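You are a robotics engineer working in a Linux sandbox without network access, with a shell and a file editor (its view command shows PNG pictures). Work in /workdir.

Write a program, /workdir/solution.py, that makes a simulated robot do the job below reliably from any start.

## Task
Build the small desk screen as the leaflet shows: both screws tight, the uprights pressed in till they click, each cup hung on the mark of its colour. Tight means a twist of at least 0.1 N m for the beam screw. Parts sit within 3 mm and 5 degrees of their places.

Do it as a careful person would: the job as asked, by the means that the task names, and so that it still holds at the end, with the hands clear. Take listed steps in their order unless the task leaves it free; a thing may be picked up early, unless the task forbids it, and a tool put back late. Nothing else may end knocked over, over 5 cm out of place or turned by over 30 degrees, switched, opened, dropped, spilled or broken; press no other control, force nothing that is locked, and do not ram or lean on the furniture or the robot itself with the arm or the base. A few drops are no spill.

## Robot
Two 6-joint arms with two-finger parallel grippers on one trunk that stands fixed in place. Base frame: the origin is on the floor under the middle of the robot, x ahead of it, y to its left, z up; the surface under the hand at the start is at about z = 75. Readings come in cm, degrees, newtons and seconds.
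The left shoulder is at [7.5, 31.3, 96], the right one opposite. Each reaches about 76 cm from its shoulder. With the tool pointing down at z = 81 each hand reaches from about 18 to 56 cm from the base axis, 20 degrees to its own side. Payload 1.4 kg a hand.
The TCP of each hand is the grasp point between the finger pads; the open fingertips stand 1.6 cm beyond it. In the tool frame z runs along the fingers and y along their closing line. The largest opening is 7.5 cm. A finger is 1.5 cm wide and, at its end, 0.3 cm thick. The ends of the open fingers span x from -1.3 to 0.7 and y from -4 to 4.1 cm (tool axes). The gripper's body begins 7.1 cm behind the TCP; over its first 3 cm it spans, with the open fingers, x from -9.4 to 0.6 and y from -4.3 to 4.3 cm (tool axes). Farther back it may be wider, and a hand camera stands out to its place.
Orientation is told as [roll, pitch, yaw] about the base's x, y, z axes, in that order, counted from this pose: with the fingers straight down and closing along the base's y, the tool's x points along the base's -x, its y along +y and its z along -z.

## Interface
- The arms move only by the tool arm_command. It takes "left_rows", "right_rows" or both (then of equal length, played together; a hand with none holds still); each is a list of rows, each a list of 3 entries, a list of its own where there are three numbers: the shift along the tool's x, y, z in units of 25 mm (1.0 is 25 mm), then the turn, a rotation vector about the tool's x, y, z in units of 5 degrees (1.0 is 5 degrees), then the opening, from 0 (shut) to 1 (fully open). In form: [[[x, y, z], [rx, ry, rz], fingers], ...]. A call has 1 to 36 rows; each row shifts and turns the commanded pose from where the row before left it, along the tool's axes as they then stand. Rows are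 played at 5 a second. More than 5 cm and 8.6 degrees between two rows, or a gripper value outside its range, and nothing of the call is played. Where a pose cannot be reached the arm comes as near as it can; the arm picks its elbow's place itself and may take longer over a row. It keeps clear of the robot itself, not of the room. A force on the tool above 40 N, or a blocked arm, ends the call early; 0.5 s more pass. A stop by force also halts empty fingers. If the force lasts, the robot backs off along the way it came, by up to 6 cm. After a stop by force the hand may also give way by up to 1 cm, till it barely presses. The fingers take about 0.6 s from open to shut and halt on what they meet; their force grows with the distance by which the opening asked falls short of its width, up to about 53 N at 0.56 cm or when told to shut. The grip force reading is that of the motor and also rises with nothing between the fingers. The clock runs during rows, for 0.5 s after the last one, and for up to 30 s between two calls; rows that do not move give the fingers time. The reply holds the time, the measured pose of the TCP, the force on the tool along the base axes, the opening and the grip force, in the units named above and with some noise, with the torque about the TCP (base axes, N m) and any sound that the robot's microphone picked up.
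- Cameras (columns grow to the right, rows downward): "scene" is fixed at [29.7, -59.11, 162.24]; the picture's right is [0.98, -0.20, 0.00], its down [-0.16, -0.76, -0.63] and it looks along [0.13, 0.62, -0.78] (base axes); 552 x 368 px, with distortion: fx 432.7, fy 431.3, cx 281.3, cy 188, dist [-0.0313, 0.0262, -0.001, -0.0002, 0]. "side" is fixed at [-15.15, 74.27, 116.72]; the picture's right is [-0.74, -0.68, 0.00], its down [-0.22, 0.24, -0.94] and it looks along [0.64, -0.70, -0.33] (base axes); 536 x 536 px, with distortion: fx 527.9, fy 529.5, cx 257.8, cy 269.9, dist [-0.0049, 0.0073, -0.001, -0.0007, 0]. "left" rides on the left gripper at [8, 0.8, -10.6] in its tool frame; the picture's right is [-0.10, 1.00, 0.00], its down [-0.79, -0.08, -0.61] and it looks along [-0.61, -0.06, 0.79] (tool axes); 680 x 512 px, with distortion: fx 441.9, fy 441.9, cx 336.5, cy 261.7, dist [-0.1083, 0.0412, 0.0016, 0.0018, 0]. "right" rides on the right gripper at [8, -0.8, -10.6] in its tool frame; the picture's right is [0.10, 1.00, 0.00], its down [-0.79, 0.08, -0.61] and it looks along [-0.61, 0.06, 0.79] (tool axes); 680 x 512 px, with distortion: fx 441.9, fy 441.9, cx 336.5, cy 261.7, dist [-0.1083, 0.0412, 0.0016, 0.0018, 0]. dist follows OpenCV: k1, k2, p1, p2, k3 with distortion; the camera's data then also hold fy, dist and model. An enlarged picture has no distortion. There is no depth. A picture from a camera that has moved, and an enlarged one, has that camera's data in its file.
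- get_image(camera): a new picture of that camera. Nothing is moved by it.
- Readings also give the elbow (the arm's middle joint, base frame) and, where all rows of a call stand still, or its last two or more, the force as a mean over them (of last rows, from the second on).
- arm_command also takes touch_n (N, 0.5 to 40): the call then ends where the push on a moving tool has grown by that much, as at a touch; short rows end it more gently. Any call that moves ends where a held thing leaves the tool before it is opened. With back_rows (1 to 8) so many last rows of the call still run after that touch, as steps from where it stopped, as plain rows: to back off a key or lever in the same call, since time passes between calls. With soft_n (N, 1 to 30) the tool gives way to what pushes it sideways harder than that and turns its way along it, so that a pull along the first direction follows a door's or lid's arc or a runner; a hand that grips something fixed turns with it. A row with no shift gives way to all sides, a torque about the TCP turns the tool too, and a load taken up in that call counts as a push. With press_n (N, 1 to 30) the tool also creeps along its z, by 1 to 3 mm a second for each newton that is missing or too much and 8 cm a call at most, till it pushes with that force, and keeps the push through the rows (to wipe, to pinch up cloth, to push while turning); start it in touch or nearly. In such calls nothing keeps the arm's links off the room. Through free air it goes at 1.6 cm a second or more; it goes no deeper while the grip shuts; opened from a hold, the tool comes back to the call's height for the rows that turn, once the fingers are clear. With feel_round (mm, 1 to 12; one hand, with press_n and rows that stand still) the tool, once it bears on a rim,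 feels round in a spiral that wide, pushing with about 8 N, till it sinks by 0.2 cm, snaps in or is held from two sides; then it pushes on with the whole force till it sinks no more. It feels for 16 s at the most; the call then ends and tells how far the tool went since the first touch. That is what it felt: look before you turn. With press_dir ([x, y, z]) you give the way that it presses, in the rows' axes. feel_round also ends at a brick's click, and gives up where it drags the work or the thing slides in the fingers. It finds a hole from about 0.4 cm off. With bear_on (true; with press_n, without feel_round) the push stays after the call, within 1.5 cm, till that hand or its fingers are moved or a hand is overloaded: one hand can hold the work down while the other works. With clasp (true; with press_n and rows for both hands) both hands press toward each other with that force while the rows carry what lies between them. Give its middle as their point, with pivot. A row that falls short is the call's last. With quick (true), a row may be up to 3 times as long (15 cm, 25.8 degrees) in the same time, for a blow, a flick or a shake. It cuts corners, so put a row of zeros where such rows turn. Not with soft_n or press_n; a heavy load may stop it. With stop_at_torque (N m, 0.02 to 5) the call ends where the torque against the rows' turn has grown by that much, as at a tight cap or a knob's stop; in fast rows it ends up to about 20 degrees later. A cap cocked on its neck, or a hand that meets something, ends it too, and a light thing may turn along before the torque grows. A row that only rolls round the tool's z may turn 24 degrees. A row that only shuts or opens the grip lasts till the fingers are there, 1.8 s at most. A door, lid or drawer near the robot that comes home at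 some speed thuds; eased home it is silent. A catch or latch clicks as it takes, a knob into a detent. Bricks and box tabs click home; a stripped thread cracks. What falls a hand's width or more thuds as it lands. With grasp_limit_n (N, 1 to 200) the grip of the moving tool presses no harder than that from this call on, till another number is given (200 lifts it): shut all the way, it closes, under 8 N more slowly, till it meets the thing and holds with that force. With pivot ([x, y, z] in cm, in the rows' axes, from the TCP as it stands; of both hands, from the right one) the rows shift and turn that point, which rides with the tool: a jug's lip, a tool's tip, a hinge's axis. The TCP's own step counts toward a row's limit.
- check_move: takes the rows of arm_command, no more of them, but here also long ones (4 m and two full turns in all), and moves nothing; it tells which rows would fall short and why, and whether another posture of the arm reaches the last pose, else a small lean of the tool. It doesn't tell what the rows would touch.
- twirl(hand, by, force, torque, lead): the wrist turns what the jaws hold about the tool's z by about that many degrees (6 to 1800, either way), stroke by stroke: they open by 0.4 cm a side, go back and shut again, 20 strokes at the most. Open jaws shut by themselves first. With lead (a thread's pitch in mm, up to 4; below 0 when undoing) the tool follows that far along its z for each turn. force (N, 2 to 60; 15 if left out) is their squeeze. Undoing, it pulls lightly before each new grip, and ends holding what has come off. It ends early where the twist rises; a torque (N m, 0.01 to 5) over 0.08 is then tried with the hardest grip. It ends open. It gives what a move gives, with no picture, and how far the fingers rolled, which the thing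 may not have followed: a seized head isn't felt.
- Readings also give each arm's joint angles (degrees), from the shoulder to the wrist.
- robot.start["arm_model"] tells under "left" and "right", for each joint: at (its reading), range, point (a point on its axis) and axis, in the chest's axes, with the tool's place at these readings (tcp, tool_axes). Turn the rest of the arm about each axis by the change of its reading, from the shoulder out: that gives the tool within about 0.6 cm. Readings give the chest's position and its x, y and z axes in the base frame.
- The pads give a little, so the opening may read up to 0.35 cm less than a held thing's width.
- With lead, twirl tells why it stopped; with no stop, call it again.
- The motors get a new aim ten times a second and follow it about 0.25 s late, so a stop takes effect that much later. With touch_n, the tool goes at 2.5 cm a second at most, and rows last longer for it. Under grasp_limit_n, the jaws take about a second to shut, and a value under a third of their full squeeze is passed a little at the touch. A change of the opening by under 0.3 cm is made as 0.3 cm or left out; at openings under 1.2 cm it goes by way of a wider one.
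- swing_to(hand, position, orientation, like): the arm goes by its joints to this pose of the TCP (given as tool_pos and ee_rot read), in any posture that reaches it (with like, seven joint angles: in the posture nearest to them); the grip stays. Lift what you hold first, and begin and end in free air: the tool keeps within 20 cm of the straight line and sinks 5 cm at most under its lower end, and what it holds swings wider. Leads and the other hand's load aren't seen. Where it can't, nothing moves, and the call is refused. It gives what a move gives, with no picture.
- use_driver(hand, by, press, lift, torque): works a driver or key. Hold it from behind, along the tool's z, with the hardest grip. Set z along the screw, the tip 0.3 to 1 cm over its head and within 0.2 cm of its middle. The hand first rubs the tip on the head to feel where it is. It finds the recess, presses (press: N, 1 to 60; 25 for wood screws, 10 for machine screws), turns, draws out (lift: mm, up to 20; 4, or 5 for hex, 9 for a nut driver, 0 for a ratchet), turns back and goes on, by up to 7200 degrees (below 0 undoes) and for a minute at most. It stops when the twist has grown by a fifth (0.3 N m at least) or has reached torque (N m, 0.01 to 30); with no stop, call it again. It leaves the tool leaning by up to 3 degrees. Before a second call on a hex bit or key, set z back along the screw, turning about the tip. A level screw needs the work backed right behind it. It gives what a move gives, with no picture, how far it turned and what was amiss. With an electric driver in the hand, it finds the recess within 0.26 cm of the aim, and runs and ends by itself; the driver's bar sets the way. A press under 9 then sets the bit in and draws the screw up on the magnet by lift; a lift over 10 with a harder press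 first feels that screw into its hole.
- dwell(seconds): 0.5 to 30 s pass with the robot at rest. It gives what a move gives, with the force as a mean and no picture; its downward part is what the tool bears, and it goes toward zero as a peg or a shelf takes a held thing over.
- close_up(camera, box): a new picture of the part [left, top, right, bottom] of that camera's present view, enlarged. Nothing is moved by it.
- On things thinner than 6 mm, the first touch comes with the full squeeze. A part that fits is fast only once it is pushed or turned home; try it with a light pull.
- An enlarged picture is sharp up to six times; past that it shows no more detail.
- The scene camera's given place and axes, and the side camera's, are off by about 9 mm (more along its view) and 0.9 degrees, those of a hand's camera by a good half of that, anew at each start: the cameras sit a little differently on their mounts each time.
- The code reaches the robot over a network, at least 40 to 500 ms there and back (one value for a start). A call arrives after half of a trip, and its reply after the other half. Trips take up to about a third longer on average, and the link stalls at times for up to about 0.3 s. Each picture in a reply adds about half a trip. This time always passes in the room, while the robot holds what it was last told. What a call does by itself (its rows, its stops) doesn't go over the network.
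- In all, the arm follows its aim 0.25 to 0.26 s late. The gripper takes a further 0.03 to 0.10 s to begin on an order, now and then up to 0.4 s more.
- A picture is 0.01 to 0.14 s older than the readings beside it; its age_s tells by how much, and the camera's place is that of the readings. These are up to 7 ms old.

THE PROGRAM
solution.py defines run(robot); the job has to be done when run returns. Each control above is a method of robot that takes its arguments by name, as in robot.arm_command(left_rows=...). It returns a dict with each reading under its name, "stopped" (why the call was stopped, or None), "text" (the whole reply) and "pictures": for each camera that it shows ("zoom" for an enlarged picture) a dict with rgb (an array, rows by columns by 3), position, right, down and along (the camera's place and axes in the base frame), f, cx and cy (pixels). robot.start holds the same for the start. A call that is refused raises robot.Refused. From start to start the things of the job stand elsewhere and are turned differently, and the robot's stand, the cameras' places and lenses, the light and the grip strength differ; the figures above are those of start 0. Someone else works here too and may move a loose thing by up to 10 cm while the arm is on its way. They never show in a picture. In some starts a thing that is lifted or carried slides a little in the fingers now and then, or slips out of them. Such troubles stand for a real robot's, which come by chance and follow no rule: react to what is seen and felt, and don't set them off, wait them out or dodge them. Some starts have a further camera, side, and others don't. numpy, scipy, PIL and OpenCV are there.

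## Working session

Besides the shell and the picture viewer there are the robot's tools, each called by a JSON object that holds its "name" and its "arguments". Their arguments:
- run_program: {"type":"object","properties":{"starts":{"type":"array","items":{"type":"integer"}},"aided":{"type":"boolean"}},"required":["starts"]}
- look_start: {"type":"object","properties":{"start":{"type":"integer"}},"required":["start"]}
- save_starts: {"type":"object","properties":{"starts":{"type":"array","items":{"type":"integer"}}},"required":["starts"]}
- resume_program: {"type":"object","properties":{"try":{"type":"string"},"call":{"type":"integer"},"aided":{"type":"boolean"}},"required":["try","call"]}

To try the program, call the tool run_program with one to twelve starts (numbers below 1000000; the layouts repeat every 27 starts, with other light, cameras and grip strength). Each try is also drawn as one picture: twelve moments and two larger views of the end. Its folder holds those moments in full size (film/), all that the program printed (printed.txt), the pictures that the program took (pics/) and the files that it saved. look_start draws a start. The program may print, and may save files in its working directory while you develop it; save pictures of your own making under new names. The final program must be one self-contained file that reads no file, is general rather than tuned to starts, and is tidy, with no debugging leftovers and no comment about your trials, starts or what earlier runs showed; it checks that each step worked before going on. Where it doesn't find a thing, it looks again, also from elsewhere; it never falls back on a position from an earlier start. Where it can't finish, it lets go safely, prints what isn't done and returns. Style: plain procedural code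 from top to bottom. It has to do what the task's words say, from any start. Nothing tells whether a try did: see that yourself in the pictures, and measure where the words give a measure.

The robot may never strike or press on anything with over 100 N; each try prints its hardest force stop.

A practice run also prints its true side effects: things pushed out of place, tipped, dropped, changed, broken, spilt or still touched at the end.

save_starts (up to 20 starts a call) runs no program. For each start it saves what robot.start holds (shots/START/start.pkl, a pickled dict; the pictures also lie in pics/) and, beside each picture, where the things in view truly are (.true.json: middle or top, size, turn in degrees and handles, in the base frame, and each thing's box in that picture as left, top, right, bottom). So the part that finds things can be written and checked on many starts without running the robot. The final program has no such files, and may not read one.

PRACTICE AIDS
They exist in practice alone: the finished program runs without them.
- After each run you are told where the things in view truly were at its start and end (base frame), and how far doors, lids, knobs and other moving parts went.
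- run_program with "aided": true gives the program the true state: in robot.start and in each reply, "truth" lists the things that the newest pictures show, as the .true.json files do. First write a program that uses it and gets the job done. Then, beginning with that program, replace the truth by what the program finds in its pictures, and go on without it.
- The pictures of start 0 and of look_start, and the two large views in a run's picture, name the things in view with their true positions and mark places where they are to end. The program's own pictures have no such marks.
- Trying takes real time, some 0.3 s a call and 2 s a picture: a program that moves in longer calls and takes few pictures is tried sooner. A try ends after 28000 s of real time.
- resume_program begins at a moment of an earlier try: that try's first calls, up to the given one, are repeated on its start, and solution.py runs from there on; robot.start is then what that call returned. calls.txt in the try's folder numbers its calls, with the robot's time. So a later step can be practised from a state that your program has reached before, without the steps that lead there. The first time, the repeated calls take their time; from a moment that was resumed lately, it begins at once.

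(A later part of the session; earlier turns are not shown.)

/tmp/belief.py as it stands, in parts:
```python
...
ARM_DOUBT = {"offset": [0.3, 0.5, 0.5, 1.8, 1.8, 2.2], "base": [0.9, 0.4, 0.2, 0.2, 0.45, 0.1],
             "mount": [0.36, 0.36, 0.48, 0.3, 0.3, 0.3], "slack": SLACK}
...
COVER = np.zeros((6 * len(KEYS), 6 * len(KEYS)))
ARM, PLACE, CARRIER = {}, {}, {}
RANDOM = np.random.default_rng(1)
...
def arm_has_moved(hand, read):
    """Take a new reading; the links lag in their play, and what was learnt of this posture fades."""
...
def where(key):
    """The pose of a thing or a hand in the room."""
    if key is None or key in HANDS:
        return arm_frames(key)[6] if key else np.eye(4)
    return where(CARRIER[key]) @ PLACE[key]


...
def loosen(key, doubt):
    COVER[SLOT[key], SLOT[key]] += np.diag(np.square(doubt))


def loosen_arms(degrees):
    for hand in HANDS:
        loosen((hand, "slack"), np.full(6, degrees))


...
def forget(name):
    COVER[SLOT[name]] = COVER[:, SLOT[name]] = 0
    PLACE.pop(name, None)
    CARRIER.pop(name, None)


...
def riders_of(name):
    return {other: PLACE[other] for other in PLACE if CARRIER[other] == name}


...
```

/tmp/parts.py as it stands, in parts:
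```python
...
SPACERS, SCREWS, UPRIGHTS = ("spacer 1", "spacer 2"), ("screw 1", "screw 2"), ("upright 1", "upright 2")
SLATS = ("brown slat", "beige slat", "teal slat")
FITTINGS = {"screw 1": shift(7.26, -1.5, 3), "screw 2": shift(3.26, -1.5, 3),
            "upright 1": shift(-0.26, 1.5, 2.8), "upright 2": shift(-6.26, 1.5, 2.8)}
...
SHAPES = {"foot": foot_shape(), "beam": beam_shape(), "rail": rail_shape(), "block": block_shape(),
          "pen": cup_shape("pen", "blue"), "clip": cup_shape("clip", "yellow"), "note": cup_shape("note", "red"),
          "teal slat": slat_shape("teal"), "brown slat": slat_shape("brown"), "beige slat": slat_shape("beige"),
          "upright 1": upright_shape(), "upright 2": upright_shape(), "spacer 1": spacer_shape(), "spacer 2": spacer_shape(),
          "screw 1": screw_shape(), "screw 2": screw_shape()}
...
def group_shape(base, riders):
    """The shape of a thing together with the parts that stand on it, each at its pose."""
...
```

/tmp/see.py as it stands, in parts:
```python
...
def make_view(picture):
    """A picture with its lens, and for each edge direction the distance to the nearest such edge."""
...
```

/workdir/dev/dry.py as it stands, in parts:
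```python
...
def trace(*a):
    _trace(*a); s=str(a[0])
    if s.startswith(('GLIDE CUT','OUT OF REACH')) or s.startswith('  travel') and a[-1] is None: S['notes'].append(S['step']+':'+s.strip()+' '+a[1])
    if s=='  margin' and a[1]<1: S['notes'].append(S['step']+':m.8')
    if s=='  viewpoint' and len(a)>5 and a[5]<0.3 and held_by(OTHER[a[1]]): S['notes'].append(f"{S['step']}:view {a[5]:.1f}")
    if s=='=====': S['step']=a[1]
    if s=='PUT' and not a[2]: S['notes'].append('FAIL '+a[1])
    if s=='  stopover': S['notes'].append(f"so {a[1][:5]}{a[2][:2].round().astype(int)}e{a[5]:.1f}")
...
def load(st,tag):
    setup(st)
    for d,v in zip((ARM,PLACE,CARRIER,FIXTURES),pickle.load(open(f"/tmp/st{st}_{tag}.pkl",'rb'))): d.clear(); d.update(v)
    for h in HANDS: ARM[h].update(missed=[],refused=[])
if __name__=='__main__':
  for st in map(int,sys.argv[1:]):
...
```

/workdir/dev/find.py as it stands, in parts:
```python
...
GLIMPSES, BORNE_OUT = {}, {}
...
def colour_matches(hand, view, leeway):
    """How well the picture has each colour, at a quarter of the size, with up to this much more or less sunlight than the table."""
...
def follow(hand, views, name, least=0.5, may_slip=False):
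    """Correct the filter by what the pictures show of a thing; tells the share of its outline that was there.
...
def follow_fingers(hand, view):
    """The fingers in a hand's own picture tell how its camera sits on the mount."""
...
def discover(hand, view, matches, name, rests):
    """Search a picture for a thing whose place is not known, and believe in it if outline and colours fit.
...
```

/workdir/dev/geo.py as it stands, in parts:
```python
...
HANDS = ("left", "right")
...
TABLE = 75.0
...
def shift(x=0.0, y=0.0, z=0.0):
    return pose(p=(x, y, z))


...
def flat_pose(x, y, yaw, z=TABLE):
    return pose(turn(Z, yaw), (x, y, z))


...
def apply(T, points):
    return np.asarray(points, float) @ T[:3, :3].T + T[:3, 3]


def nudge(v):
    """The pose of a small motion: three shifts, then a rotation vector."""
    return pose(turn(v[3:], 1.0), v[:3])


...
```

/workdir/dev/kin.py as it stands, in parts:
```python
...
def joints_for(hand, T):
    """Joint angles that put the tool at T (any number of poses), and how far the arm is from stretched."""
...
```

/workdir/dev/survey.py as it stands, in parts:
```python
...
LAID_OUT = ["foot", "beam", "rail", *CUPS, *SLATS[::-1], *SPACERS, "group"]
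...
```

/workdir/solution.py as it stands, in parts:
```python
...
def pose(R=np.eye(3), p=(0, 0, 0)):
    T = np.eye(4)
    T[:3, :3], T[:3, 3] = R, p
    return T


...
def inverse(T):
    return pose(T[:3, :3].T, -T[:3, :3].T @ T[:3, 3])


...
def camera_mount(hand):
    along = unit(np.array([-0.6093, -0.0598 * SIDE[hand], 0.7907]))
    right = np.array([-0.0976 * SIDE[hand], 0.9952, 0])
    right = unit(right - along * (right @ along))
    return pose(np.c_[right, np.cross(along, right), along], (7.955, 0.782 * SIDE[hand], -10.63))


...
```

View /tmp/g.png

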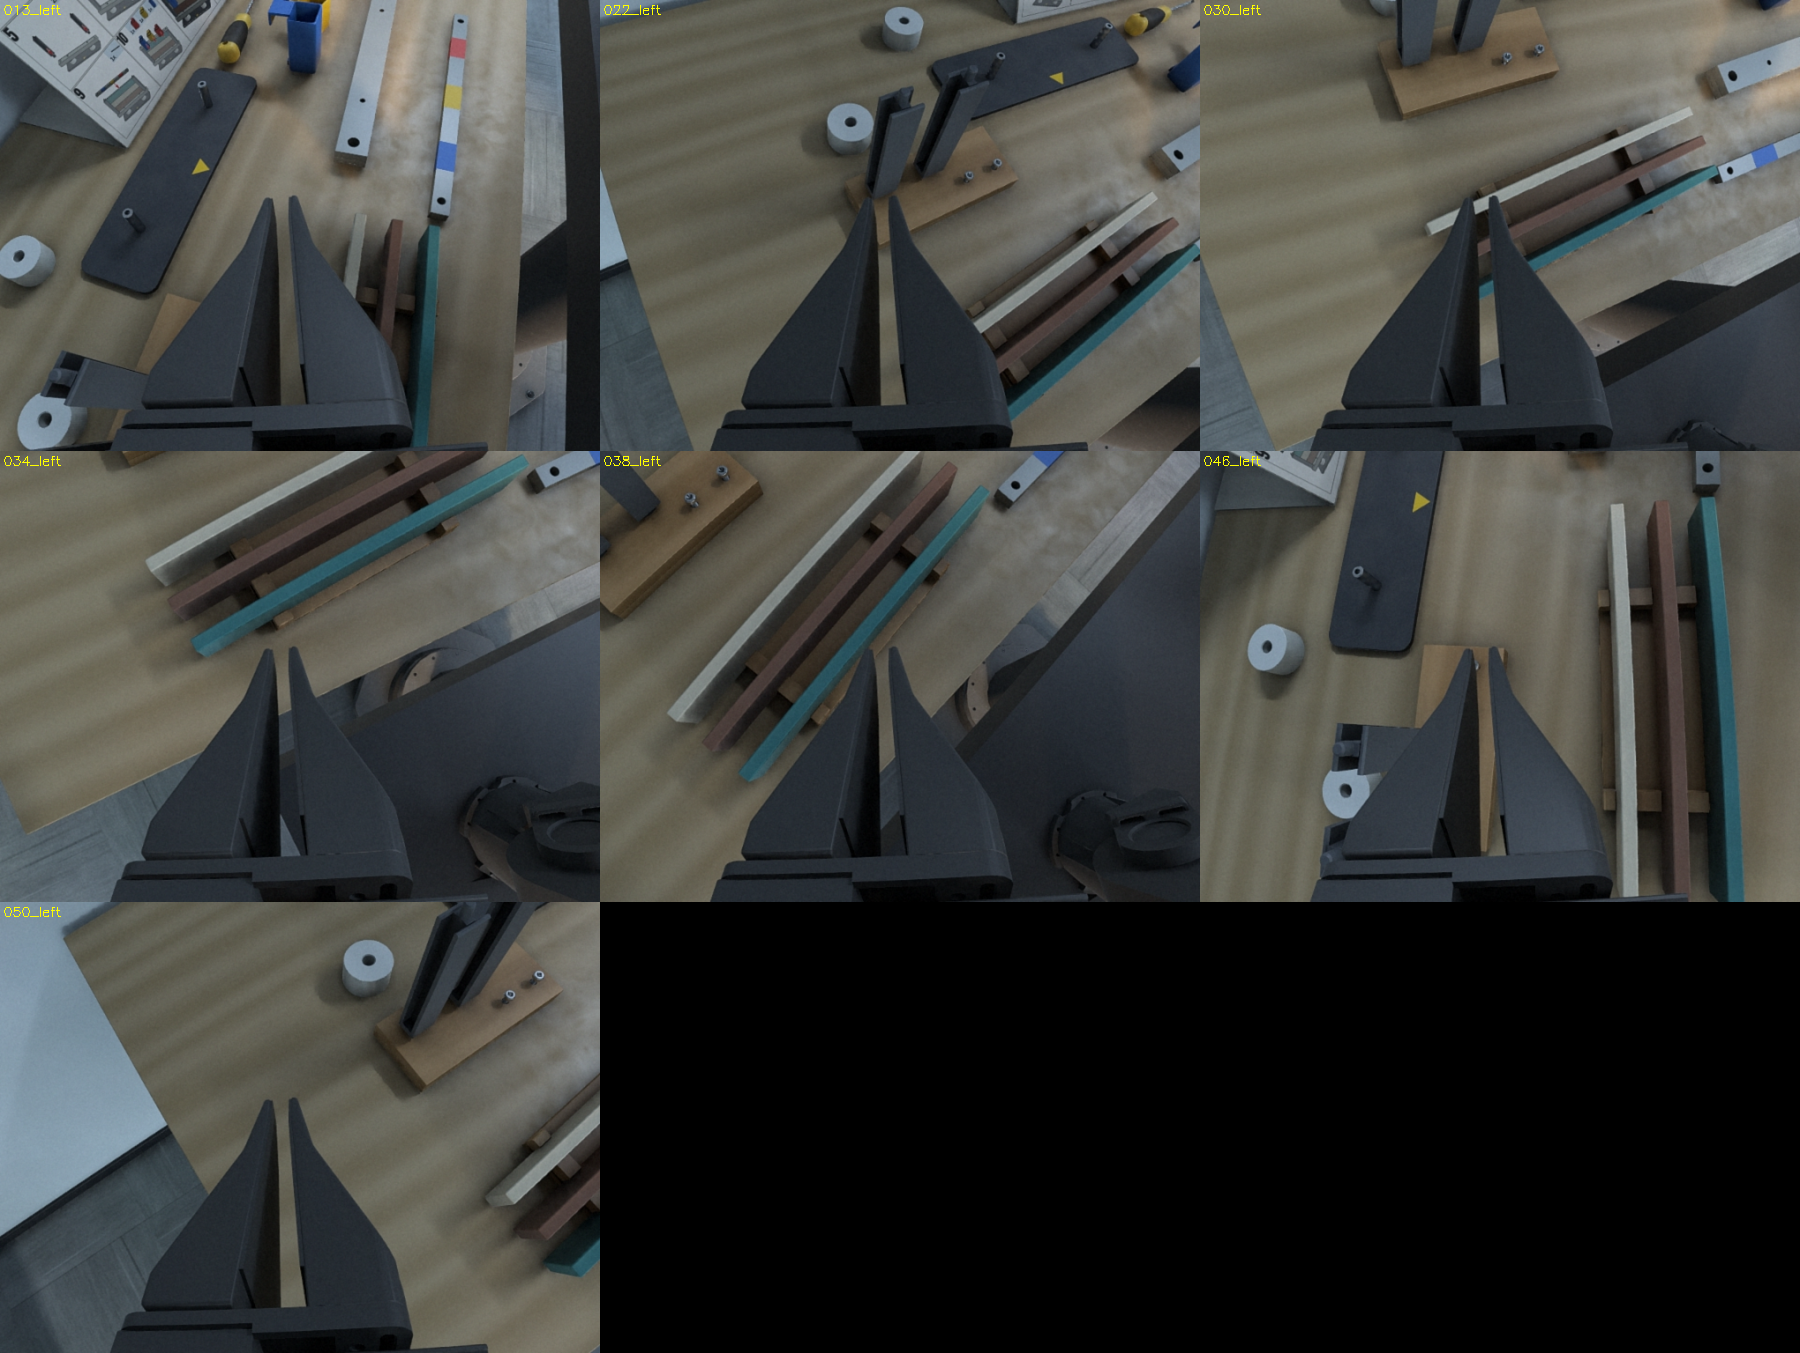

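```bash
cd /workdir/dev; python3 - <<'EOF'
from offl import *
def tcp(f,hand):
    p=json.load(open('/workdir/runs/055_start95/pics/'+f+'.json'))
    C=pose(np.c_[p['right'],p['down'],p['along']],p['position'])
    return C@inverse(camera_mount(hand,{}) if False else M[hand])
import inspect as I
print(open('/workdir/solution.py').read().split('def camera_mount')[1][:500])
for f in ['1346_left','1354_left','1364_left','1372_right']:
    p=json.load(open('/workdir/runs/055_start95/pics/'+f+'.json'))
    R=np.c_[p['right'],p['down'],p['along']]
    s=1 if 'left' in f else -1
    Rm=np.c_[[-0.10*s,1,0],[-0.79,-0.08*s,-0.61],[-0.61,-0.06*s,0.79]]
    Rt=R@np.linalg.inv(Rm); t=np.array(p['position'])-Rt@[8,0.8*s,-10.6]
    print(f,t,Rt[:,2])
EOF
cd /workdir/runs/055_start95/pics; ls | grep png | sort -n | awk -F_ '$1>=1180 && $1<=1275' | grep -v zoom | tr '\n' ' '
```

```text
(hand):
    along = unit(np.array([-0.6093, -0.0598 * SIDE[hand], 0.7907]))
    right = np.array([-0.0976 * SIDE[hand], 0.9952, 0])
    right = unit(right - along * (right @ along))
    return pose(np.c_[right, np.cross(along, right), along], (7.955, 0.782 * SIDE[hand], -10.63))


def finger_outline(hand, width):
    edges = []
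    for side, corners in FINGER_EDGES:
        corners = (np.array(corners) + [0, width / 2, 0]) * [1, side * SIDE[hand], 1]
        edges += [line(a, b, X, X) for a, b i
1346_left [36.68 22.59 80.33] [ 0.02 -0.25 -0.97]
1354_left [36.99 22.16 82.69] [ 0.03 -0.23 -0.97]
1364_left [43.68 -6.27 84.46] [ 0.21  0.15 -0.97]
1372_right [44.28 -5.4  80.21] [ 0.34  0.26 -0.91]
1180_left.png 1182_right.png 1197_left.png 1199_right.png 1204_left.png 1206_right.png 1209_left.png 1211_right.png 1225_left.png 1229_left.png 1232_left.png 1234_left.png 1240_left.png 1244_left.png 1250_left.png 1256_right.png 1258_right.png 1266_right.png 1272_right.png 1274_left.png 
```

```bash
cd /workdir; sed -n 404,478p solution.py; sed -n 642,830p solution.py; sed -n 1095,1108p solution.py; cat dev/trace0.py; grep -n "#dbg" dev/find.py dev/survey.py dev/build.py dev/mate.py dev/handle.py | cut -c1-220
```

```text
# ---------------------------------------------------------------- the arms' geometry

BASE = {"left": np.array([6.0, 30.0, 96.0]), "right": np.array([6.0, -30.0, 96.0])}
LINKS = np.array([[0, 0, 0], [2, 0, 0], [0, 0, 26.4], [24.5, 0, 6], [0, 0, -7.4], [0, 0, 0]])
AXES = [2, 1, 1, 1, 0, 2]
ZEROS = np.array([0, 0, 90, 90, 0, 0])
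FLANGE = pose(DOWN, (-4.4, 0, -16.63))
LOWEST = np.array([-140, -80, 0, -88, -88, -118])
HIGHEST = np.array([140, 118, 160, 88, 88, 118])
MASSES = [(1, (0, 0, 13), 1.0), (2, (14, 0, 5), 0.9), (3, (0, 0, -5), 0.4), (4, (0, 0, 0), 0.3), (6, (-3, 0, -9), 0.8)]
GIVE = [0, 0.04, 0.08, 0.37, 0.71]
FINGER_EDGES = [(-1, [(0.666, 0.388, 1.322), (0.691, 0.803, -1.14), (0.705, 2.542, -5.354), (0.683, 2.561, -6.247)]),
                (-1, [(0.527, 0.073, 1.668), (-0.675, 0.028, 1.452), (-4.519, 0.225, -2.992)]),
                (1, [(0.654, 0.277, 1.41), (0.682, 0.712, -1.135), (0.669, 2.31, -4.931), (0.425, 2.485, -6.505)]),
                (1, [(0.344, -0.044, 1.906), (-1.248, -0.071, 0.695), (-4.667, 0.158, -3.113)]),
                (1, [(0.747, -3.091, -6.349), (0.679, 2.467, -6.29)])]
FINGER_WAIST = [(0.7, 0, -1.14), (0.7, 0.78, -1.14), (-2.9, 0, -1.14), (-2.9, 0.4, -1.14)]
FINGER_TIP = [(0.68, 0, 1.65), (-0.75, 0, 1.65), (0.68, 0.33, 1.65), (-0.75, 0.3, 1.65)]
FINGER_ROOT = [(0.7, 0, -6.3), (0.7, 2.55, -5.2), (0.7, 2.55, -6.3), (-9.4, 0, -6.3), (-9.4, 0.5, -6.3), (-7.5, 0, -5.3)]
FINGER_PIECES = {side: [hull(np.array(FINGER_WAIST + end) * [1, side, 1], 0.1) for end in (FINGER_TIP, FINGER_ROOT)] for side in (-1, 1)}
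FINGER_SPHERES = [(0.5, 1.47, 0.17), (-0.6, 1.47, 0.17), (0.45, 0.5, 0.26), (-0.5, 0.5, 0.24), (-1.35, 0.5, 0.22),
                  (0.35, -0.8, 0.37), (-1, -0.8, 0.33), (-2.3, -0.8, 0.3), (0.1, -2.4, 0.65), (-1.9, -2.4, 0.5),
                  (-3.6, -2.4, 0.4), (-0.2, -4.1, 1.0), (-3, -4.1, 0.8), (-5.3, -4.1, 0.6), (-0.5, -5.6, 1.3),
                  (-3.5, -5.6, 1.0), (-6.3, -5.6, 0.9), (-8.7, -5.8, 0.7)]
ARM_SPHERES = ([(6, x, y, -8.2, 1.9) for x in (-1.2, -4.4, -7.6) for y in (-2.8, 0, 2.8)]
               + [(6, -4.4, 0, -12, 3.5), (6, -4.4, 0, -16.6, 3.5), (6, 2, 0, -12, 1), (6, 5, 0, -12, 1.2), (6, 8.7, 0, -11.6, 2.4)]
               + [(3, 0, 0, 0, 4), (3, 0, 0, -4, 3.5), (3, 6.5, 0, -7.4, 4.2), (2, 0, 0, 0, 5)]
               + [(2, x, 0, 6, 3) for x in (2, 6, 10, 14, 18, 21)] + [(1, 0, 0, z, 3.5) for z in (4, 10, 16, 21)])
HAND_SPHERES = 2 * len(FINGER_SPHERES) + sum(sphere[0] == 6 for sphere in ARM_SPHERES)


def link_frames(hand, angles):
    """The frames of the six joints and of the tool, for any number of sets of joint angles."""
    angles = np.radians(np.asarray(angles, float) - ZEROS)
    T, frames = pose(p=BASE[hand]), []
    for j, axis in enumerate(AXES):
        step = np.zeros(angles.shape[:-1] + (4, 4)) + pose(p=LINKS[j])
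        u, v, c, s = (axis + 1) % 3, (axis + 2) % 3, np.cos(angles[..., j]), np.sin(angles[..., j])
        step[..., u, u], step[..., u, v], step[..., v, u], step[..., v, v] = c, -s, s, c
        T = T @ step
        frames.append(T)
    return frames + [T @ FLANGE]


def joints_for(hand, T):
    """Joint angles that put the tool at T (any number of poses), and how far the arm is from stretched."""
    x, z = T[..., :3, 0], T[..., :3, 2]
    wrist = T[..., :3, 3] - 16.63 * z - 4.4 * x - BASE[hand]
    first = np.arctan2(wrist[..., 1], wrist[..., 0])
    out = np.stack([np.cos(first), np.sin(first), 0 * first], -1)
    side = np.cross(Z, out)
    pitch = np.arctan2(-(z * out).sum(-1), -z[..., 2])
    reach, rise = (wrist * out).sum(-1) - 2 + 7.4 * np.sin(pitch), wrist[..., 2] + 7.4 * np.cos(pitch)
    upper, fore, span = 26.4, np.hypot(24.5, 6), np.hypot(reach, rise)
    bend = np.arccos(np.clip((span ** 2 - upper ** 2 - fore ** 2) / (2 * upper * fore), -1, 1))
    second = np.arctan2(reach, rise) - np.arctan2(fore * np.sin(bend), upper + fore * np.cos(bend))
    third = bend + np.arctan2(6, 24.5)
    fifth = np.arcsin(np.clip((z * side).sum(-1), -1, 1))
    axle = out * np.cos(pitch)[..., None] - Z * np.sin(pitch)[..., None]
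    sixth = np.arctan2((np.cross(axle, x) * z).sum(-1), -(axle * x).sum(-1))
    angles = np.degrees(np.stack([first, second, third, pitch + np.pi - second - third, fifth, sixth], -1))
    return angles, upper + fore - span


def sag(hand, angles):
    """How far the links hang below what the motors read, by their own weight."""
    frames, droop = link_frames(hand, angles), np.zeros(np.shape(angles))
    for link, point, mass in MASSES:
        place = frames[link][..., :3, :] @ np.r_[point, 1]
        for j in range(1, min(link + 1, 5)):
            lever = np.cross(Z, place - frames[j][..., :3, 3])
            droop[..., j] += GIVE[j] * 0.0981 * mass * (lever * frames[j][..., :3, AXES[j]]).sum(-1)
    return droop


# ---------------------------------------------------------------- what the robot believes
# One Kalman filter holds the errors of both arms and the place of every thing. A place is told
# in the axes of the thing's carrier: the room (None), a hand, or another thing.

PLAY = np.array([0.16, 0.04, 0.03, 0.04, 0.11, 0.1])
SLACK = np.array([0.1, 0.05, 0.06, 0.09, 0.09, 0.09])
ARM_DOUBT = {"offset": [0.3, 0.5, 0.5, 1.8, 1.8, 2.2], "base": [0.9, 0.4, 0.2, 0.2, 0.45, 0.1],
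             "mount": [0.36, 0.36, 0.48, 0.3, 0.3, 0.3], "slack": SLACK}
KEYS = [(hand, part) for hand in HANDS for part in ARM_DOUBT] + list(SHAPES) + ["group"]
SLOT = {key: slice(6 * i, 6 * i + 6) for i, key in enumerate(KEYS)}
COVER = np.zeros((6 * len(KEYS), 6 * len(KEYS)))
ARM, PLACE, CARRIER = {}, {}, {}
RANDOM = np.random.default_rng(1)


def read_joints(reply, hand):
    """The joint angles of a reply, sharpened by its finer reading of the tool's pose."""
    roll, pitch, yaw = reply[hand + "_ee_rot"]
    tool = pose(turn(Z, yaw) @ turn(Y, pitch) @ turn(X, roll) @ DOWN, reply[hand + "_tool_pos"])
    q, side = reply[hand + "_joint angles"], SIDE[hand]
    angles = np.array([-side * q[0], q[1], q[3], q[4], side * (q[5] - 90), side * q[6]])
    frames = link_frames(hand, angles)
    rates, weight = joint_rates(frames, frames[6]), 1 / np.repeat([0.012, 0.05], 3) ** 2
    return angles + np.linalg.solve(rates.T @ (rates * weight[:, None]) + np.eye(6) / 0.04 ** 2, rates.T @ (weight * gap(frames[6], tool)))


def joint_rates(frames, T):
    """How frame T moves, in its own axes, for one degree of each joint."""
    return np.array([carry_over(inverse(T) @ frame)[:, 3 + axis] for frame, axis in zip(frames, AXES)]).T


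def begin_belief(reply):
    COVER[:] = 0
    PLACE.clear()
    CARRIER.clear()
    for hand in HANDS:
        ARM[hand] = {"read": read_joints(reply, hand), "width": reply[hand + "_opening"], "play": np.zeros(6),
                     "offset": np.array([0, 0.3, -0.15, 0, 0, 0]), "slack": np.zeros(6),
                     "base": nudge(np.array([0, 0, -0.17, 0, -1, 0])), "mount": camera_mount(hand)}
        for part, doubt in ARM_DOUBT.items():
            loosen((hand, part), doubt)


def arm_base(hand):
    return shift(*BASE[hand]) @ ARM[hand]["base"] @ shift(*-BASE[hand])


def arm_frames(hand, read=None):
    """Where the links and the tool truly are at these joint readings."""
    arm = ARM[hand]
    read = arm["read"] if read is None else read
    frames = link_frames(hand, read + arm["offset"] + arm["slack"] + arm["play"] + sag(hand, read))
    return [arm_base(hand) @ frame for frame in frames]


def reading_for(hand, T):
    """The joint readings at which the tool truly is at T, and the degrees of room that the joints have there."""
    arm = ARM[hand]
    angles, stretch = joints_for(hand, inverse(arm_base(hand)) @ T)
    angles = angles - arm["offset"] - arm["slack"] - arm["play"]
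    read = angles - sag(hand, angles - sag(hand, angles))
    return read, np.minimum(np.minimum(read - LOWEST, HIGHEST - read).min(-1), 15 * stretch)


def arm_has_moved(hand, read):
    """Take a new reading; the links lag in their play, and what was learnt of this posture fades."""
    arm, slot = ARM[hand], SLOT[hand, "slack"]
    change = read - arm["read"]
    arm["read"], arm["play"] = read, np.clip(arm["play"] - change, -PLAY, PLAY)
    kept = np.exp(-abs(change).max() / 10 - np.minimum(abs(change), 0.5) * 10 * PLAY)
    arm["slack"] = arm["slack"] * kept
    COVER[slot] *= kept[:, None]
    COVER[:, slot] *= kept
    loosen((hand, "slack"), SLACK * np.sqrt(1 - kept ** 2))


def where(key):
    """The pose of a thing or a hand in the room."""
    if key is None or key in HANDS:
        return arm_frames(key)[6] if key else np.eye(4)
    return where(CARRIER[key]) @ PLACE[key]


def camera_pose(hand):
    return where(hand) @ ARM[hand]["mount"]


def error_rates(key):
    """How a thing or a hand moves, in the room's axes, with each of the filter's errors."""
    rates = np.zeros((6, len(COVER)))
    if key in HANDS:
        rates[:, SLOT[key, "offset"]] = rates[:, SLOT[key, "slack"]] = joint_rates(arm_frames(key), np.eye(4))
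        rates[:, SLOT[key, "base"]] = carry_over(shift(*BASE[key]) @ ARM[key]["base"])
    elif key:
        rates = error_rates(CARRIER[key])
        rates[:, SLOT[key]] = carry_over(where(key))
    return rates


def relative_rates(name, carrier):
    return carry_over(inverse(where(name))) @ (error_rates(name) - error_rates(carrier))


def loosen(key, doubt):
    COVER[SLOT[key], SLOT[key]] += np.diag(np.square(doubt))


def loosen_arms(degrees):
    for hand in HANDS:
        loosen((hand, "slack"), np.full(6, degrees))


def flat_slip(name, slide, twist):
    """The covariance of a thing's sliding and turning on what it stands on."""
    spread = np.kron(np.eye(2), where(name)[:3, :3].T) * [slide, slide, 0.01, 0.02, 0.02, twist]
    return spread @ spread.T


def grip_slip(name, slide, twist):
    """The covariance of a thing's sliding and turning between the fingers."""
    spread = carry_over(inverse(PLACE[name])) * [slide, slide / 5, slide, twist / 3, twist, twist / 5]
    return spread @ spread.T


def loosen_flat(name, slide, twist):
    COVER[SLOT[name], SLOT[name]] += flat_slip(name, slide, twist)


def loosen_grip(name, slide, twist):
    COVER[SLOT[name], SLOT[name]] += grip_slip(name, slide, twist)


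def forget(name):
    COVER[SLOT[name]] = COVER[:, SLOT[name]] = 0
    PLACE.pop(name, None)
    CARRIER.pop(name, None)


def believe(name, carrier, place, doubt):
    forget(name)
    PLACE[name], CARRIER[name] = place, carrier
    loosen(name, doubt)


def attach(name, carrier):
    """From now on the thing rides with another carrier."""
    rates = relative_rates(name, carrier)
    PLACE[name], CARRIER[name] = inverse(where(carrier)) @ where(name), carrier
    COVER[SLOT[name]] = rates @ COVER
    COVER[:, SLOT[name]] = COVER @ rates.T


def relabel(name, likeness):
    """Give a thing other axes, in which it looks the same."""
    rates, PLACE[name] = carry_over(inverse(likeness)), PLACE[name] @ likeness
    COVER[SLOT[name]] = rates @ COVER[SLOT[name]]
    COVER[:, SLOT[name]] = COVER[:, SLOT[name]] @ rates.T


def learn(rates, matrix, vector):
    """Take in a measurement, given as information about the motion that these rates describe."""
    spread = COVER @ rates.T
    gain = spread @ np.linalg.inv(np.eye(6) + matrix @ rates @ spread)
    change = gain @ vector
    COVER[:] -= gain @ matrix @ spread.T
    COVER[:] = (COVER + COVER.T) / 2
    for name in PLACE:
        PLACE[name] = PLACE[name] @ nudge(change[SLOT[name]])
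    for hand, arm in ARM.items():
        for part in ("offset", "slack"):
            arm[part] = arm[part] + change[SLOT[hand, part]]
        for part in ("base", "mount"):
            arm[part] = arm[part] @ nudge(change[SLOT[hand, part]])


def suppose(name, carrier, place, doubt):
    """Take in that a thing is near this place on a carrier, as its fit or its support demands."""
    matrix = np.diag(1 / np.square(doubt))
    learn(relative_rates(name, carrier), matrix, matrix @ gap(where(name), where(carrier) @ place))


def riders_of(name):
    return {other: PLACE[other] for other in PLACE if CARRIER[other] == name}


def held_by(hand):
    return next(iter(riders_of(hand)), None)


def begin_driving(robot):
    for hand in HANDS:
        ARM[hand].update(grip=OPEN, held=0, dropped=False, refused=[], missed=[], threshold=np.array([PULSE_FLOOR] * 2))
        take_aim(robot, hand)


def take_readings(reply):
    for hand in HANDS:
        arm_has_moved(hand, read_joints(reply, hand))
        ARM[hand]["width"] = reply[hand + "_opening"]
    return reply


def force_lead(hand, read, force, point):
import numpy as _np
TRACE=[]
def _fmt(x):
    if isinstance(x,(float,_np.floating)): return f'{x:.2f}'
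    if isinstance(x,_np.ndarray): return '['+' '.join(f'{v:.2f}' for v in x.ravel())+']'
    if isinstance(x,(list,tuple)): return '('+' '.join(_fmt(v) for v in x)+')'
    return str(x)
def trace(*a):
    s=' '.join(_fmt(x) for x in a)
    if TRACE: TRACE[0].write(s+'\n'); TRACE[0].flush()
def show(*a): pass
def checkpoint(*a): pass
dev/find.py:128:    trace("   likely", name, scores.max(), best[:3])  #dbg
dev/find.py:189:            trace("  SLIPPED", hand, name, fit["share"], fit["surprise"], wide["share"], gap(inverse(camera_pose(hand)) @ where(name), wide["pose"]))  #dbg
dev/find.py:194:    trace("   follow", hand, name, fit["count"], fit["share"], fit["surprise"], gap(inverse(camera_pose(hand)) @ where(name), fit["pose"]), "" if good else "REJECT") if fit["count"] else 0  #dbg
dev/find.py:207:    trace("   fingers", hand, fit["count"], fit["share"], fit["surprise"], gap(camera_mount(hand), inverse(fit["pose"])))  #dbg
dev/find.py:242:        trace("   discover", name, place[:2, 3], yaw_of(place), tilt_of(place), fit["count"], "share", fit["share"], "colour", colour, plain, fit["surprise"], "merit", merit)  #dbg
dev/survey.py:29:            trace("  BELIED", name) if name in PLACE else 0  #dbg
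dev/survey.py:33:    show(hand, [view])  #dbg
dev/survey.py:73:                trace("  UNCONFIRMED", name)  #dbg
dev/survey.py:75:        show(hand, [view])  #dbg
dev/survey.py:131:    trace("FIND AGAIN", name, last[:3, 3])  #dbg
dev/survey.py:139:    trace("FOUND", name, found, *([where(name)[:3, 3], tilt_of(where(name)), against_truth()] if found else []))  #dbg
dev/build.py:14:    trace("PUSH", force, reply[hand + "_ft_force"], ARM[hand]["read"] - read, clicked(reply))  #dbg
dev/build.py:38:        trace("CENTRE", gap(goal, where(name)), gap(where("foot") @ SEATS["beam"], where("beam")))  #dbg
dev/build.py:61:            trace("CHECK", name, seat_miss(name), tip_misses(name))  #dbg
dev/build.py:77:    checkpoint("entered_" + name)  #dbg
dev/build.py:94:        checkpoint("in_" + name)  #dbg
dev/build.py:116:        trace("PUT", name, done, [r for r in against_truth() if r[0] == name])  #dbg
dev/build.py:130:    checkpoint("survey")  #dbg
dev/build.py:135:    checkpoint("haul")  #dbg
dev/build.py:141:        trace("=====", undone[0])  #dbg
dev/build.py:144:        checkpoint("done_" + undone[0])  #dbg
dev/build.py:155:        trace(__import__("traceback").format_exc())  #dbg
dev/mate.py:95:        trace("  watch", eye, name, list(shares.values()), seat_miss(name), "sd", np.sqrt(np.diag(relative_rates(name, "foot") @ COVER @ relative_rates(name, "foot").T)))  #dbg
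dev/mate.py:144:        trace("   dip", extra, seat_miss(name), tip_misses(name)[:, 2])  #dbg
dev/mate.py:195:        trace("ENTER", name, attempt, height, tip_misses(name), seat_miss(name))  #dbg
dev/mate.py:206:        trace("LOWER", seat_miss(name))  #dbg
dev/handle.py:36:    show(hand, views)  #dbg
dev/handle.py:37:    trace("  is there", name, share)  #dbg
dev/handle.py:72:    trace("ROLL", names)  #dbg
dev/handle.py:119:    trace("  gripped", name, ARM[hand]["width"], grasp["width"], gap(where(name) @ grasp["tool"], where(hand)))  #dbg
dev/handle.py:127:    trace("DROPPED", name, ARM[hand]["width"], where(name)[:3, 3], truth_list())  #dbg
dev/handle.py:128:    checkpoint("dropped_" + name)  #dbg
dev/handle.py:158:    trace("  in hand", name, gap(inverse(grasp["tool"]), PLACE[name]), ARM[hand]["width"])  #dbg
```

```bash
cd /workdir/dev; cat > t70.py <<'EOF'
from offl import *
import find, sys, pickle
RUN=sys.argv[1] if len(sys.argv)>1 else '055_start95'
D=f'/workdir/runs/{RUN}/pics/'
def load(f):
    p=json.load(open(D+f+'.json')); p['rgb']=cv2.imread(D+f+'.png')[...,::-1]; return p
def read_of(p,hand):
    C=pose(np.c_[p['right'],p['down'],p['along']],p['position'])
    return joints_for(hand,C@inverse(camera_mount(hand)))[0]
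def start():
    COVER[:]=0; PLACE.clear(); CARRIER.clear(); BORNE_OUT.clear(); GLIMPSES.clear()
    for hand in HANDS:
        ARM[hand]={"read":read_of(load('000_'+hand),hand),"width":0.5,"play":np.zeros(6),"offset":np.array([0,0.3,-0.15,0,0,0]),"slack":np.zeros(6),"base":nudge(np.array([0,0,-0.17,0,-1,0])),"mount":camera_mount(hand)}
        for part,doubt in ARM_DOUBT.items(): loosen((hand,part),doubt)
    SHAPES["group"]=group_shape("block",FITTINGS)
    for hand,f in (('left','004_left'),('right','008_right')):
        ARM[hand]['width']=5; follow_fingers(hand,V(f)); ARM[hand]['width']=0.5
CACHE={}
def V(f):
    if f not in CACHE: CACHE[f]=make_view(load(f))
    return CACHE[f]
def go(f):
    hand=f.split('_')[1]; arm_has_moved(hand,read_of(load(f),hand)); loosen_arms(0.025); return hand,V(f)
def replay(files,follow_kw=()):
    wanted={name:[shift(z=TABLE+0.6*(name in SLATS))] for name in LAID_OUT}
    out=[]
    for f in files:
        hand,view=go(f); trace('PIC',f)
        for name in riders_of(None): follow(hand,[view],name,0.65,*follow_kw)
        matches=colour_matches(hand,view,0.1)
        for name,ways in wanted.items():
            if BORNE_OUT.get(name,1)<0.4: forget(name)
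            if name not in PLACE: discover(hand,view,matches,name,ways)
        if 'beige slat' in PLACE: out.append((f[:3],np.round(where('beige slat')[1,3],1),round(BORNE_OUT.get('beige slat',-1),2)))
    return out
FILES=['013_left','018_right','022_left','026_right','030_left','034_left','038_left','042_right','046_left','050_left']
if __name__=='__main__':
    from multiprocessing import Pool
    def one(seed):
        cv2.setNumThreads(1)
        RANDOM.bit_generator.state=np.random.default_rng(seed).bit_generator.state
        TRACE[:]=[open(f'/tmp/t70_{seed}.txt','w')]
        start(); return seed,[(a,float(b),float(c)) for a,b,c in replay(FILES)]
    for r in Pool(4).imap(one,range(16)): print(r)
EOF
nproc; time OMP_NUM_THREADS=1 OPENBLAS_NUM_THREADS=1 python3 t70.py
```

```text
2
(0, [('030', 28.8, -1.0), ('034', 28.8, 0.98), ('038', 28.8, 0.97), ('042', 28.8, 0.97), ('046', 28.8, 0.97), ('050', 28.8, 0.99)])
(1, [('030', 28.9, -1.0), ('034', 28.9, 0.98), ('038', 28.9, 0.97), ('042', 28.9, 0.97), ('046', 29.0, 0.97), ('050', 29.0, 0.99)])
(2, [('030', 28.9, -1.0), ('034', 28.8, 0.98), ('038', 28.8, 0.97), ('042', 28.9, 0.97), ('046', 28.9, 0.97), ('050', 28.9, 0.99)])
(3, [('030', 28.8, -1.0), ('034', 28.9, 0.98), ('038', 28.9, 0.97), ('042', 28.9, 0.97), ('046', 28.9, 0.97), ('050', 28.9, 1.0)])
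(4, [('030', 28.8, -1.0), ('034', 28.8, 0.98), ('038', 28.8, 0.97), ('042', 28.9, 0.97), ('046', 28.9, 0.97), ('050', 28.9, 1.0)])
(5, [('030', 28.8, -1.0), ('034', 28.8, 0.98), ('038', 28.8, 0.97), ('042', 28.8, 0.97), ('046', 28.8, 0.97), ('050', 28.8, 0.99)])
(6, [('030', 28.8, -1.0), ('034', 28.8, 0.98), ('038', 28.8, 0.97), ('042', 28.8, 0.97), ('046', 28.8, 0.97), ('050', 28.9, 0.99)])
(7, [('030', 28.8, -1.0), ('034', 28.8, 0.98), ('038', 28.8, 0.97), ('042', 28.8, 0.97), ('046', 28.8, 0.97), ('050', 28.9, 0.99)])
(8, [('030', 28.8, -1.0), ('034', 28.7, 0.98), ('038', 28.7, 0.97), ('042', 28.7, 0.97), ('046', 28.7, 0.97), ('050', 28.7, 0.99)])
(9, [('030', 28.9, -1.0), ('034', 28.9, 0.98), ('038', 28.9, 0.97), ('042', 28.9, 0.97), ('046', 28.9, 0.97), ('050', 28.9, 0.99)])
(10, [('030', 28.9, -1.0), ('034', 28.9, 0.98), ('038', 28.9, 0.97), ('042', 28.8, 0.97), ('046', 28.9, 0.97), ('050', 28.9, 1.0)])
(11, [('030', 28.8, -1.0), ('034', 28.8, 0.98), ('038', 28.8, 0.97), ('042', 28.8, 0.97), ('046', 28.8, 0.97), ('050', 28.8, 0.99)])
(12, [('030', 28.9, -1.0), ('034', 28.9, 0.98), ('038', 28.9, 0.97), ('042', 28.9, 0.97), ('046', 28.9, 0.97), ('050', 28.9, 0.99)])
(13, [('030', 28.8, -1.0), ('034', 28.8, 0.98), ('038', 28.8, 0.97), ('042', 28.9, 0.97), ('046', 28.9, 0.97), ('050', 28.9, 1.0)])
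(14, [('030', 28.8, -1.0), ('034', 28.9, 0.98), ('038', 28.9, 0.97), ('042', 28.9, 0.97), ('046', 28.9, 0.97), ('050', 28.9, 1.0)])
(15, [('030', 28.7, -1.0), ('034', 28.7, 0.98), ('038', 28.7, 0.97), ('042', 28.6, 0.97), ('046', 28.6, 0.97), ('050', 28.6, 0.99)])
real	2m27.902s
user	4m43.850s
sys	0m0.773s
```

```bash
cd /tmp; for s in 0 1 2 3 4 5 6 7 8 9; do awk '/PIC 030/,/PIC 034/' t70_$s.txt | grep "discover beige" ; echo; done; awk '/PIC 013/,/PIC 030/' t70_0.txt | grep "beige\|PIC"
```

```text
   discover beige slat [36.39 29.02] -85.60 0.00 103 share 1.00 colour 0.98 True 0.12 merit 1.00

   discover beige slat [36.36 29.21] -84.78 0.00 103 share 1.00 colour 0.98 True 0.21 merit 1.00
   discover beige slat [37.21 18.63] 94.53 0.00 102 share 0.66 colour 0.48 True 2.01 merit 0.65

   discover beige slat [36.19 29.22] -85.03 0.00 103 share 1.00 colour 0.98 True 0.25 merit 1.00

   discover beige slat [36.29 29.06] -85.46 0.00 103 share 1.00 colour 0.98 True 0.11 merit 1.00

   discover beige slat [36.11 29.15] -85.07 0.00 103 share 1.00 colour 0.98 True 0.21 merit 1.00

   discover beige slat [36.31 29.10] 94.87 0.00 103 share 1.00 colour 0.98 True 0.12 merit 1.00

   discover beige slat [36.34 28.56] -85.33 0.00 103 share 1.00 colour 0.98 True 0.14 merit 1.00

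   discover beige slat [36.22 28.82] 94.92 0.00 103 share 1.00 colour 0.98 True 0.00 merit 1.00

   discover beige slat [36.34 29.02] 95.08 0.00 103 share 1.00 colour 0.98 True 0.11 merit 1.00

   discover beige slat [36.12 29.21] 94.96 0.00 103 share 1.00 colour 0.98 True 0.24 merit 1.00
   discover beige slat [36.95 19.99] 94.92 0.00 101 share 0.81 colour 0.12 False 8.55 merit 0.50

PIC 013_left
   likely beige slat 0.44 ([39.96 -11.86 92.76] [42.44 -11.71 -87.02] [40.19 -19.12 93.00])
   discover beige slat [39.96 -11.86] 92.76 0.00 66 share 0.57 colour 0.83 False 1.06 merit 0.57
   discover beige slat [42.44 -11.71] -87.02 0.00 69 share 0.70 colour 0.92 False 0.07 merit 0.70
   discover beige slat [40.19 -19.12] 93.00 0.00 45 share 0.48 colour 0.03 False 2.57 merit 0.25
PIC 018_right
   likely beige slat 0.31 ([36.38 28.64 94.76] [32.50 28.23 109.19] [38.51 -0.01 -85.55])
   discover beige slat [36.38 28.64] 94.76 0.00 24 share 0.90 colour 1.00 False 0.08 merit 0.90
   discover beige slat [32.50 28.23] 109.19 0.00 28 share 0.89 colour 0.01 False 7.38 merit 0.46
   discover beige slat [38.51 -0.01] -85.55 0.00 121 share 0.44 colour 0.02 True 3.25 merit 0.23
PIC 022_left
   likely beige slat 0.67 ([36.86 21.66 -85.41] [36.36 28.49 95.25] [37.37 17.45 95.70])
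   discover beige slat [36.86 21.66] -85.41 0.00 139 share 0.82 colour 0.38 True 1.46 merit 0.72
   discover beige slat [36.36 28.49] 95.25 0.00 117 share 0.96 colour 0.98 False 0.17 merit 0.96
   discover beige slat [37.37 17.45] 95.70 0.00 89 share 0.54 colour 0.01 True 6.22 merit 0.27
PIC 026_right
   likely beige slat 0.28 ([37.75 28.76 89.53] [38.32 0.07 93.01] [37.88 1.62 -88.42])
   discover beige slat [37.75 28.76] 89.53 0.00 26 share 1.00 colour 0.98 False 2.09 merit 1.00
   discover beige slat [38.32 0.07] 93.01 0.00 103 share 0.54 colour 0.02 False 3.85 merit 0.28
   discover beige slat [37.88 1.62] -88.42 0.00 103 share 0.47 colour 0.03 False 1.06 merit 0.25
PIC 030_left
```

```bash
cd /workdir/dev; python3 - <<'EOF'
from t70 import *
fs=sorted(glob.glob(D+'*_left.json')+glob.glob(D+'*_right.json'),key=lambda f:int(f.split('/')[-1].split('_')[0]))
S=flat_pose(36.3,28.7,-85)
pts=apply(S,[(x,0,80-S[2,3]) for x in (-16,-8,0,8,16)])
out=[]
for f in fs:
    n=int(f.split('/')[-1].split('_')[0])
    if n<50 or n>1345: continue
    p=json.load(open(f)); C=pose(np.c_[p['right'],p['down'],p['along']],p['position']); q=apply(inverse(C),pts)
    vis=(q[:,2]>3)&(abs(q[:,0]/q[:,2])<0.77)&(abs(q[:,1]/q[:,2])<0.58)
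    if vis.sum()>=3 and p['position'][2]>100: out.append(f.split('/')[-1][:-5]+':'+''.join('x' if v else '.' for v in vis))
print(len(out),out)
EOF
```

```text
15 ['095_left:.xxxx', '295_left:xxxx.', '303_left:xxx..', '363_left:..xxx', '780_left:..xxx', '1151_left:..xxx', '1156_left:xxxxx', '1229_left:..xxx', '1272_right:xxxxx', '1278_right:xxxxx', '1284_right:xxxxx', '1292_right:xxxxx', '1301_right:xxxxx', '1310_right:xxxxx', '1341_left:..xxx']
```

```bash
cd /workdir/dev; grep -h -A12 "PIC 022" /dev/null; cat > t71.py <<'EOF'
from t70 import *
import copy
cv2.setNumThreads(1)
start(); replay(FILES[:2])
hand,view=go('022_left')
for name in riders_of(None): follow(hand,[view],name,0.65)
matches=colour_matches(hand,view,0.1)
snap=copy.deepcopy((ARM,PLACE,CARRIER)),COVER.copy()
def back():
    for d,s in zip((ARM,PLACE,CARRIER),copy.deepcopy(snap[0])): d.clear(); d.update(s)
    COVER[:]=snap[1]
wrong=None; n=0
for k in range(60):
    back(); discover(hand,view,matches,'beige slat',[shift(z=TABLE+0.6)])
    if 'beige slat' in PLACE:
        n+=1; print(k,where('beige slat')[:3,3]); wrong=copy.deepcopy((ARM,PLACE,CARRIER)),COVER.copy()
print('sure',n,'of 60')
if wrong:
    pickle.dump(wrong,open('/tmp/wrong95.pkl','wb'))
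    snap=wrong; back(); print(replay(FILES[3:]))
EOF
time python3 t71.py
```

```text
sure 0 of 60
real	0m35.798s
user	0m54.197s
sys	0m0.167s
```

```bash
cd /workdir/dev; cat > t72.py <<'EOF'
from t70 import *
import copy,io
cv2.setNumThreads(1)
class W:
    def __init__(s): s.l=[]
    def write(s,x): s.l.append(x)
    def flush(s): pass
start(); replay(FILES[:2])
hand,view=go('022_left')
for name in riders_of(None): follow(hand,[view],name,0.65)
matches=colour_matches(hand,view,0.1)
for name in ('foot','beam','rail',*SPACERS,'group'):
    if name not in PLACE: discover(hand,view,matches,name,[shift(z=TABLE)])
snap=copy.deepcopy((ARM,PLACE,CARRIER)),COVER.copy()
def back():
    for d,s in zip((ARM,PLACE,CARRIER),copy.deepcopy(snap[0])): d.clear(); d.update(s)
    COVER[:]=snap[1]
import re
for k in range(60):
    w=W(); TRACE[:]=[w]
    back(); discover(hand,view,matches,'beige slat',[shift(z=TABLE+0.6)])
    print(k,'SURE' if 'beige slat' in PLACE else '',[(m.group(1),m.group(2),m.group(3)) for l in w.l for m in [re.search(r'\[\S+ (\S+)\].*(True|False) \S+ merit (\S+)',l)] if m])
EOF
time python3 t72.py
```

```text
0  [('19.78', 'True', '0.65'), ('22.47', 'True', '0.70'), ('28.95', 'False', '0.96')]
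1  [('19.78', 'True', '0.68'), ('22.38', 'True', '0.73'), ('28.78', 'False', '0.97')]
2  [('22.37', 'True', '0.79'), ('20.01', 'True', '0.66'), ('28.35', 'False', '0.97')]
3  [('20.92', 'True', '0.72'), ('28.68', 'False', '0.96')]
4  [('20.32', 'True', '0.68'), ('23.24', 'True', '0.63'), ('28.39', 'False', '0.97')]
5  [('19.94', 'True', '0.67'), ('28.53', 'False', '0.97'), ('31.66', 'False', '0.48')]
6  [('20.71', 'True', '0.68'), ('22.80', 'True', '0.72'), ('28.47', 'False', '0.97')]
7  [('20.98', 'True', '0.66'), ('28.57', 'False', '0.97')]
8  [('20.58', 'True', '0.69'), ('22.20', 'True', '0.74'), ('28.32', 'False', '0.97')]
9  [('19.60', 'True', '0.67'), ('17.77', 'True', '0.36'), ('28.78', 'False', '0.97')]
10 SURE [('20.09', 'True', '0.66'), ('21.75', 'True', '0.72'), ('18.57', 'True', '0.27')]
11  [('19.95', 'True', '0.69'), ('28.85', 'False', '0.96'), ('31.37', 'False', '0.87')]
12  [('22.80', 'True', '0.71'), ('20.53', 'True', '0.70'), ('28.43', 'False', '0.97')]
13  [('19.77', 'True', '0.69'), ('22.13', 'True', '0.69'), ('28.60', 'False', '0.96')]
14  [('20.62', 'True', '0.72'), ('23.07', 'True', '0.71'), ('28.41', 'False', '0.97')]
15  [('19.95', 'True', '0.64'), ('21.96', 'True', '0.65'), ('28.80', 'False', '0.96')]
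16  [('20.36', 'True', '0.70'), ('28.77', 'False', '0.96'), ('22.45', 'True', '0.72')]
17  [('20.92', 'True', '0.67'), ('28.66', 'False', '0.96'), ('18.48', 'True', '0.28')]
18  [('19.78', 'True', '0.68'), ('22.27', 'True', '0.66'), ('28.65', 'False', '0.96')]
19  [('20.90', 'True', '0.68'), ('22.60', 'True', '0.67'), ('28.76', 'False', '0.96')]
20  [('19.94', 'True', '0.68'), ('21.75', 'True', '0.68'), ('28.93', 'False', '0.96')]
21  [('19.84', 'True', '0.68'), ('23.26', 'True', '0.63'), ('21.73', 'True', '0.69')]
22  [('20.87', 'True', '0.68'), ('28.56', 'False', '0.97'), ('14.46', 'False', '0.65')]
23 SURE [('21.00', 'True', '0.68'), ('22.93', 'True', '0.72'), ('19.40', 'True', '0.68')]
24  [('19.87', 'True', '0.67'), ('22.97', 'True', '0.72'), ('28.77', 'False', '0.96')]
25  [('22.30', 'True', '0.71'), ('20.35', 'True', '0.68'), ('29.10', 'False', '0.96')]
26  [('22.72', 'True', '0.67'), ('21.10', 'True', '0.73'), ('28.65', 'False', '0.96')]
27 SURE [('21.12', 'True', '0.74'), ('19.46', 'True', '0.63'), ('22.90', 'True', '0.71')]
28  [('19.62', 'True', '0.69'), ('21.96', 'True', '0.70'), ('28.79', 'False', '0.96')]
29  [('20.64', 'True', '0.68'), ('28.26', 'False', '0.97'), ('22.24', 'True', '0.68')]
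30 SURE [('19.32', 'True', '0.66'), ('20.86', 'True', '0.71'), ('22.58', 'True', '0.75')]
31  [('22.60', 'True', '0.72'), ('20.86', 'True', '0.66'), ('28.53', 'False', '0.97')]
32  [('20.51', 'True', '0.67'), ('28.47', 'False', '0.97'), ('30.46', 'False', '0.96')]
33  [('19.79', 'True', '0.68'), ('22.07', 'True', '0.76'), ('28.50', 'False', '0.97')]
34  [('19.77', 'True', '0.67'), ('28.59', 'False', '0.97'), ('30.92', 'False', '0.96')]
35  [('20.90', 'True', '0.70'), ('28.56', 'False', '0.97'), ('22.72', 'True', '0.66')]
36  [('20.39', 'True', '0.68'), ('21.96', 'True', '0.71'), ('28.71', 'False', '0.96')]
37  [('19.71', 'True', '0.68'), ('22.03', 'True', '0.65'), ('28.46', 'False', '0.97')]
38  [('21.06', 'True', '0.72'), ('29.53', 'False', '0.96'), ('14.28', 'False', '0.68')]
39  [('22.63', 'True', '0.70'), ('19.65', 'True', '0.68'), ('28.60', 'False', '0.97')]
40  [('20.31', 'True', '0.67'), ('22.41', 'True', '0.69'), ('28.75', 'False', '0.96')]
41  [('20.72', 'True', '0.68'), ('23.21', 'True', '0.65'), ('28.90', 'False', '0.96')]
42  [('20.68', 'True', '0.73'), ('28.41', 'False', '0.97'), ('18.51', 'True', '0.66')]
43  [('19.74', 'True', '0.67'), ('21.63', 'True', '0.68'), ('28.10', 'False', '0.97')]
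44  [('19.77', 'True', '0.68'), ('28.60', 'False', '0.97'), ('23.01', 'True', '0.62')]
45  [('22.47', 'True', '0.72'), ('20.79', 'True', '0.67'), ('28.68', 'False', '0.96')]
46  [('20.83', 'True', '0.73'), ('22.61', 'True', '0.69'), ('28.50', 'False', '0.97')]
47  [('21.91', 'True', '0.70'), ('19.85', 'True', '0.63'), ('29.33', 'False', '0.96')]
48  [('21.58', 'True', '0.67'), ('23.17', 'True', '0.66'), ('18.58', 'True', '0.27')]
49  [('19.93', 'True', '0.68'), ('21.94', 'True', '0.72'), ('28.70', 'False', '0.96')]
50  [('20.37', 'True', '0.67'), ('23.03', 'True', '0.72'), ('28.60', 'False', '0.96')]
51  [('20.71', 'True', '0.67'), ('19.22', 'True', '0.65'), ('28.54', 'False', '0.97')]
52  [('19.75', 'True', '0.69'), ('21.41', 'True', '0.69'), ('28.48', 'False', '0.97')]
53  [('19.94', 'True', '0.68'), ('22.04', 'True', '0.67'), ('28.46', 'False', '0.97')]
54  [('22.92', 'True', '0.71'), ('19.83', 'True', '0.70'), ('28.57', 'False', '0.97')]
55  [('20.89', 'True', '0.67'), ('22.62', 'True', '0.73'), ('28.79', 'False', '0.97')]
56  [('22.80', 'True', '0.72'), ('19.79', 'True', '0.68'), ('28.86', 'False', '0.97')]
57  [('19.92', 'True', '0.67'), ('21.47', 'True', '0.63'), ('18.10', 'True', '0.35')]
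58  [('22.37', 'True', '0.68'), ('20.69', 'True', '0.66'), ('28.76', 'False', '0.97')]
59  [('20.00', 'True', '0.67'), ('23.14', 'True', '0.71'), ('28.66', 'False', '0.96')]
real	0m36.874s
user	0m56.092s
sys	0m0.118s
```

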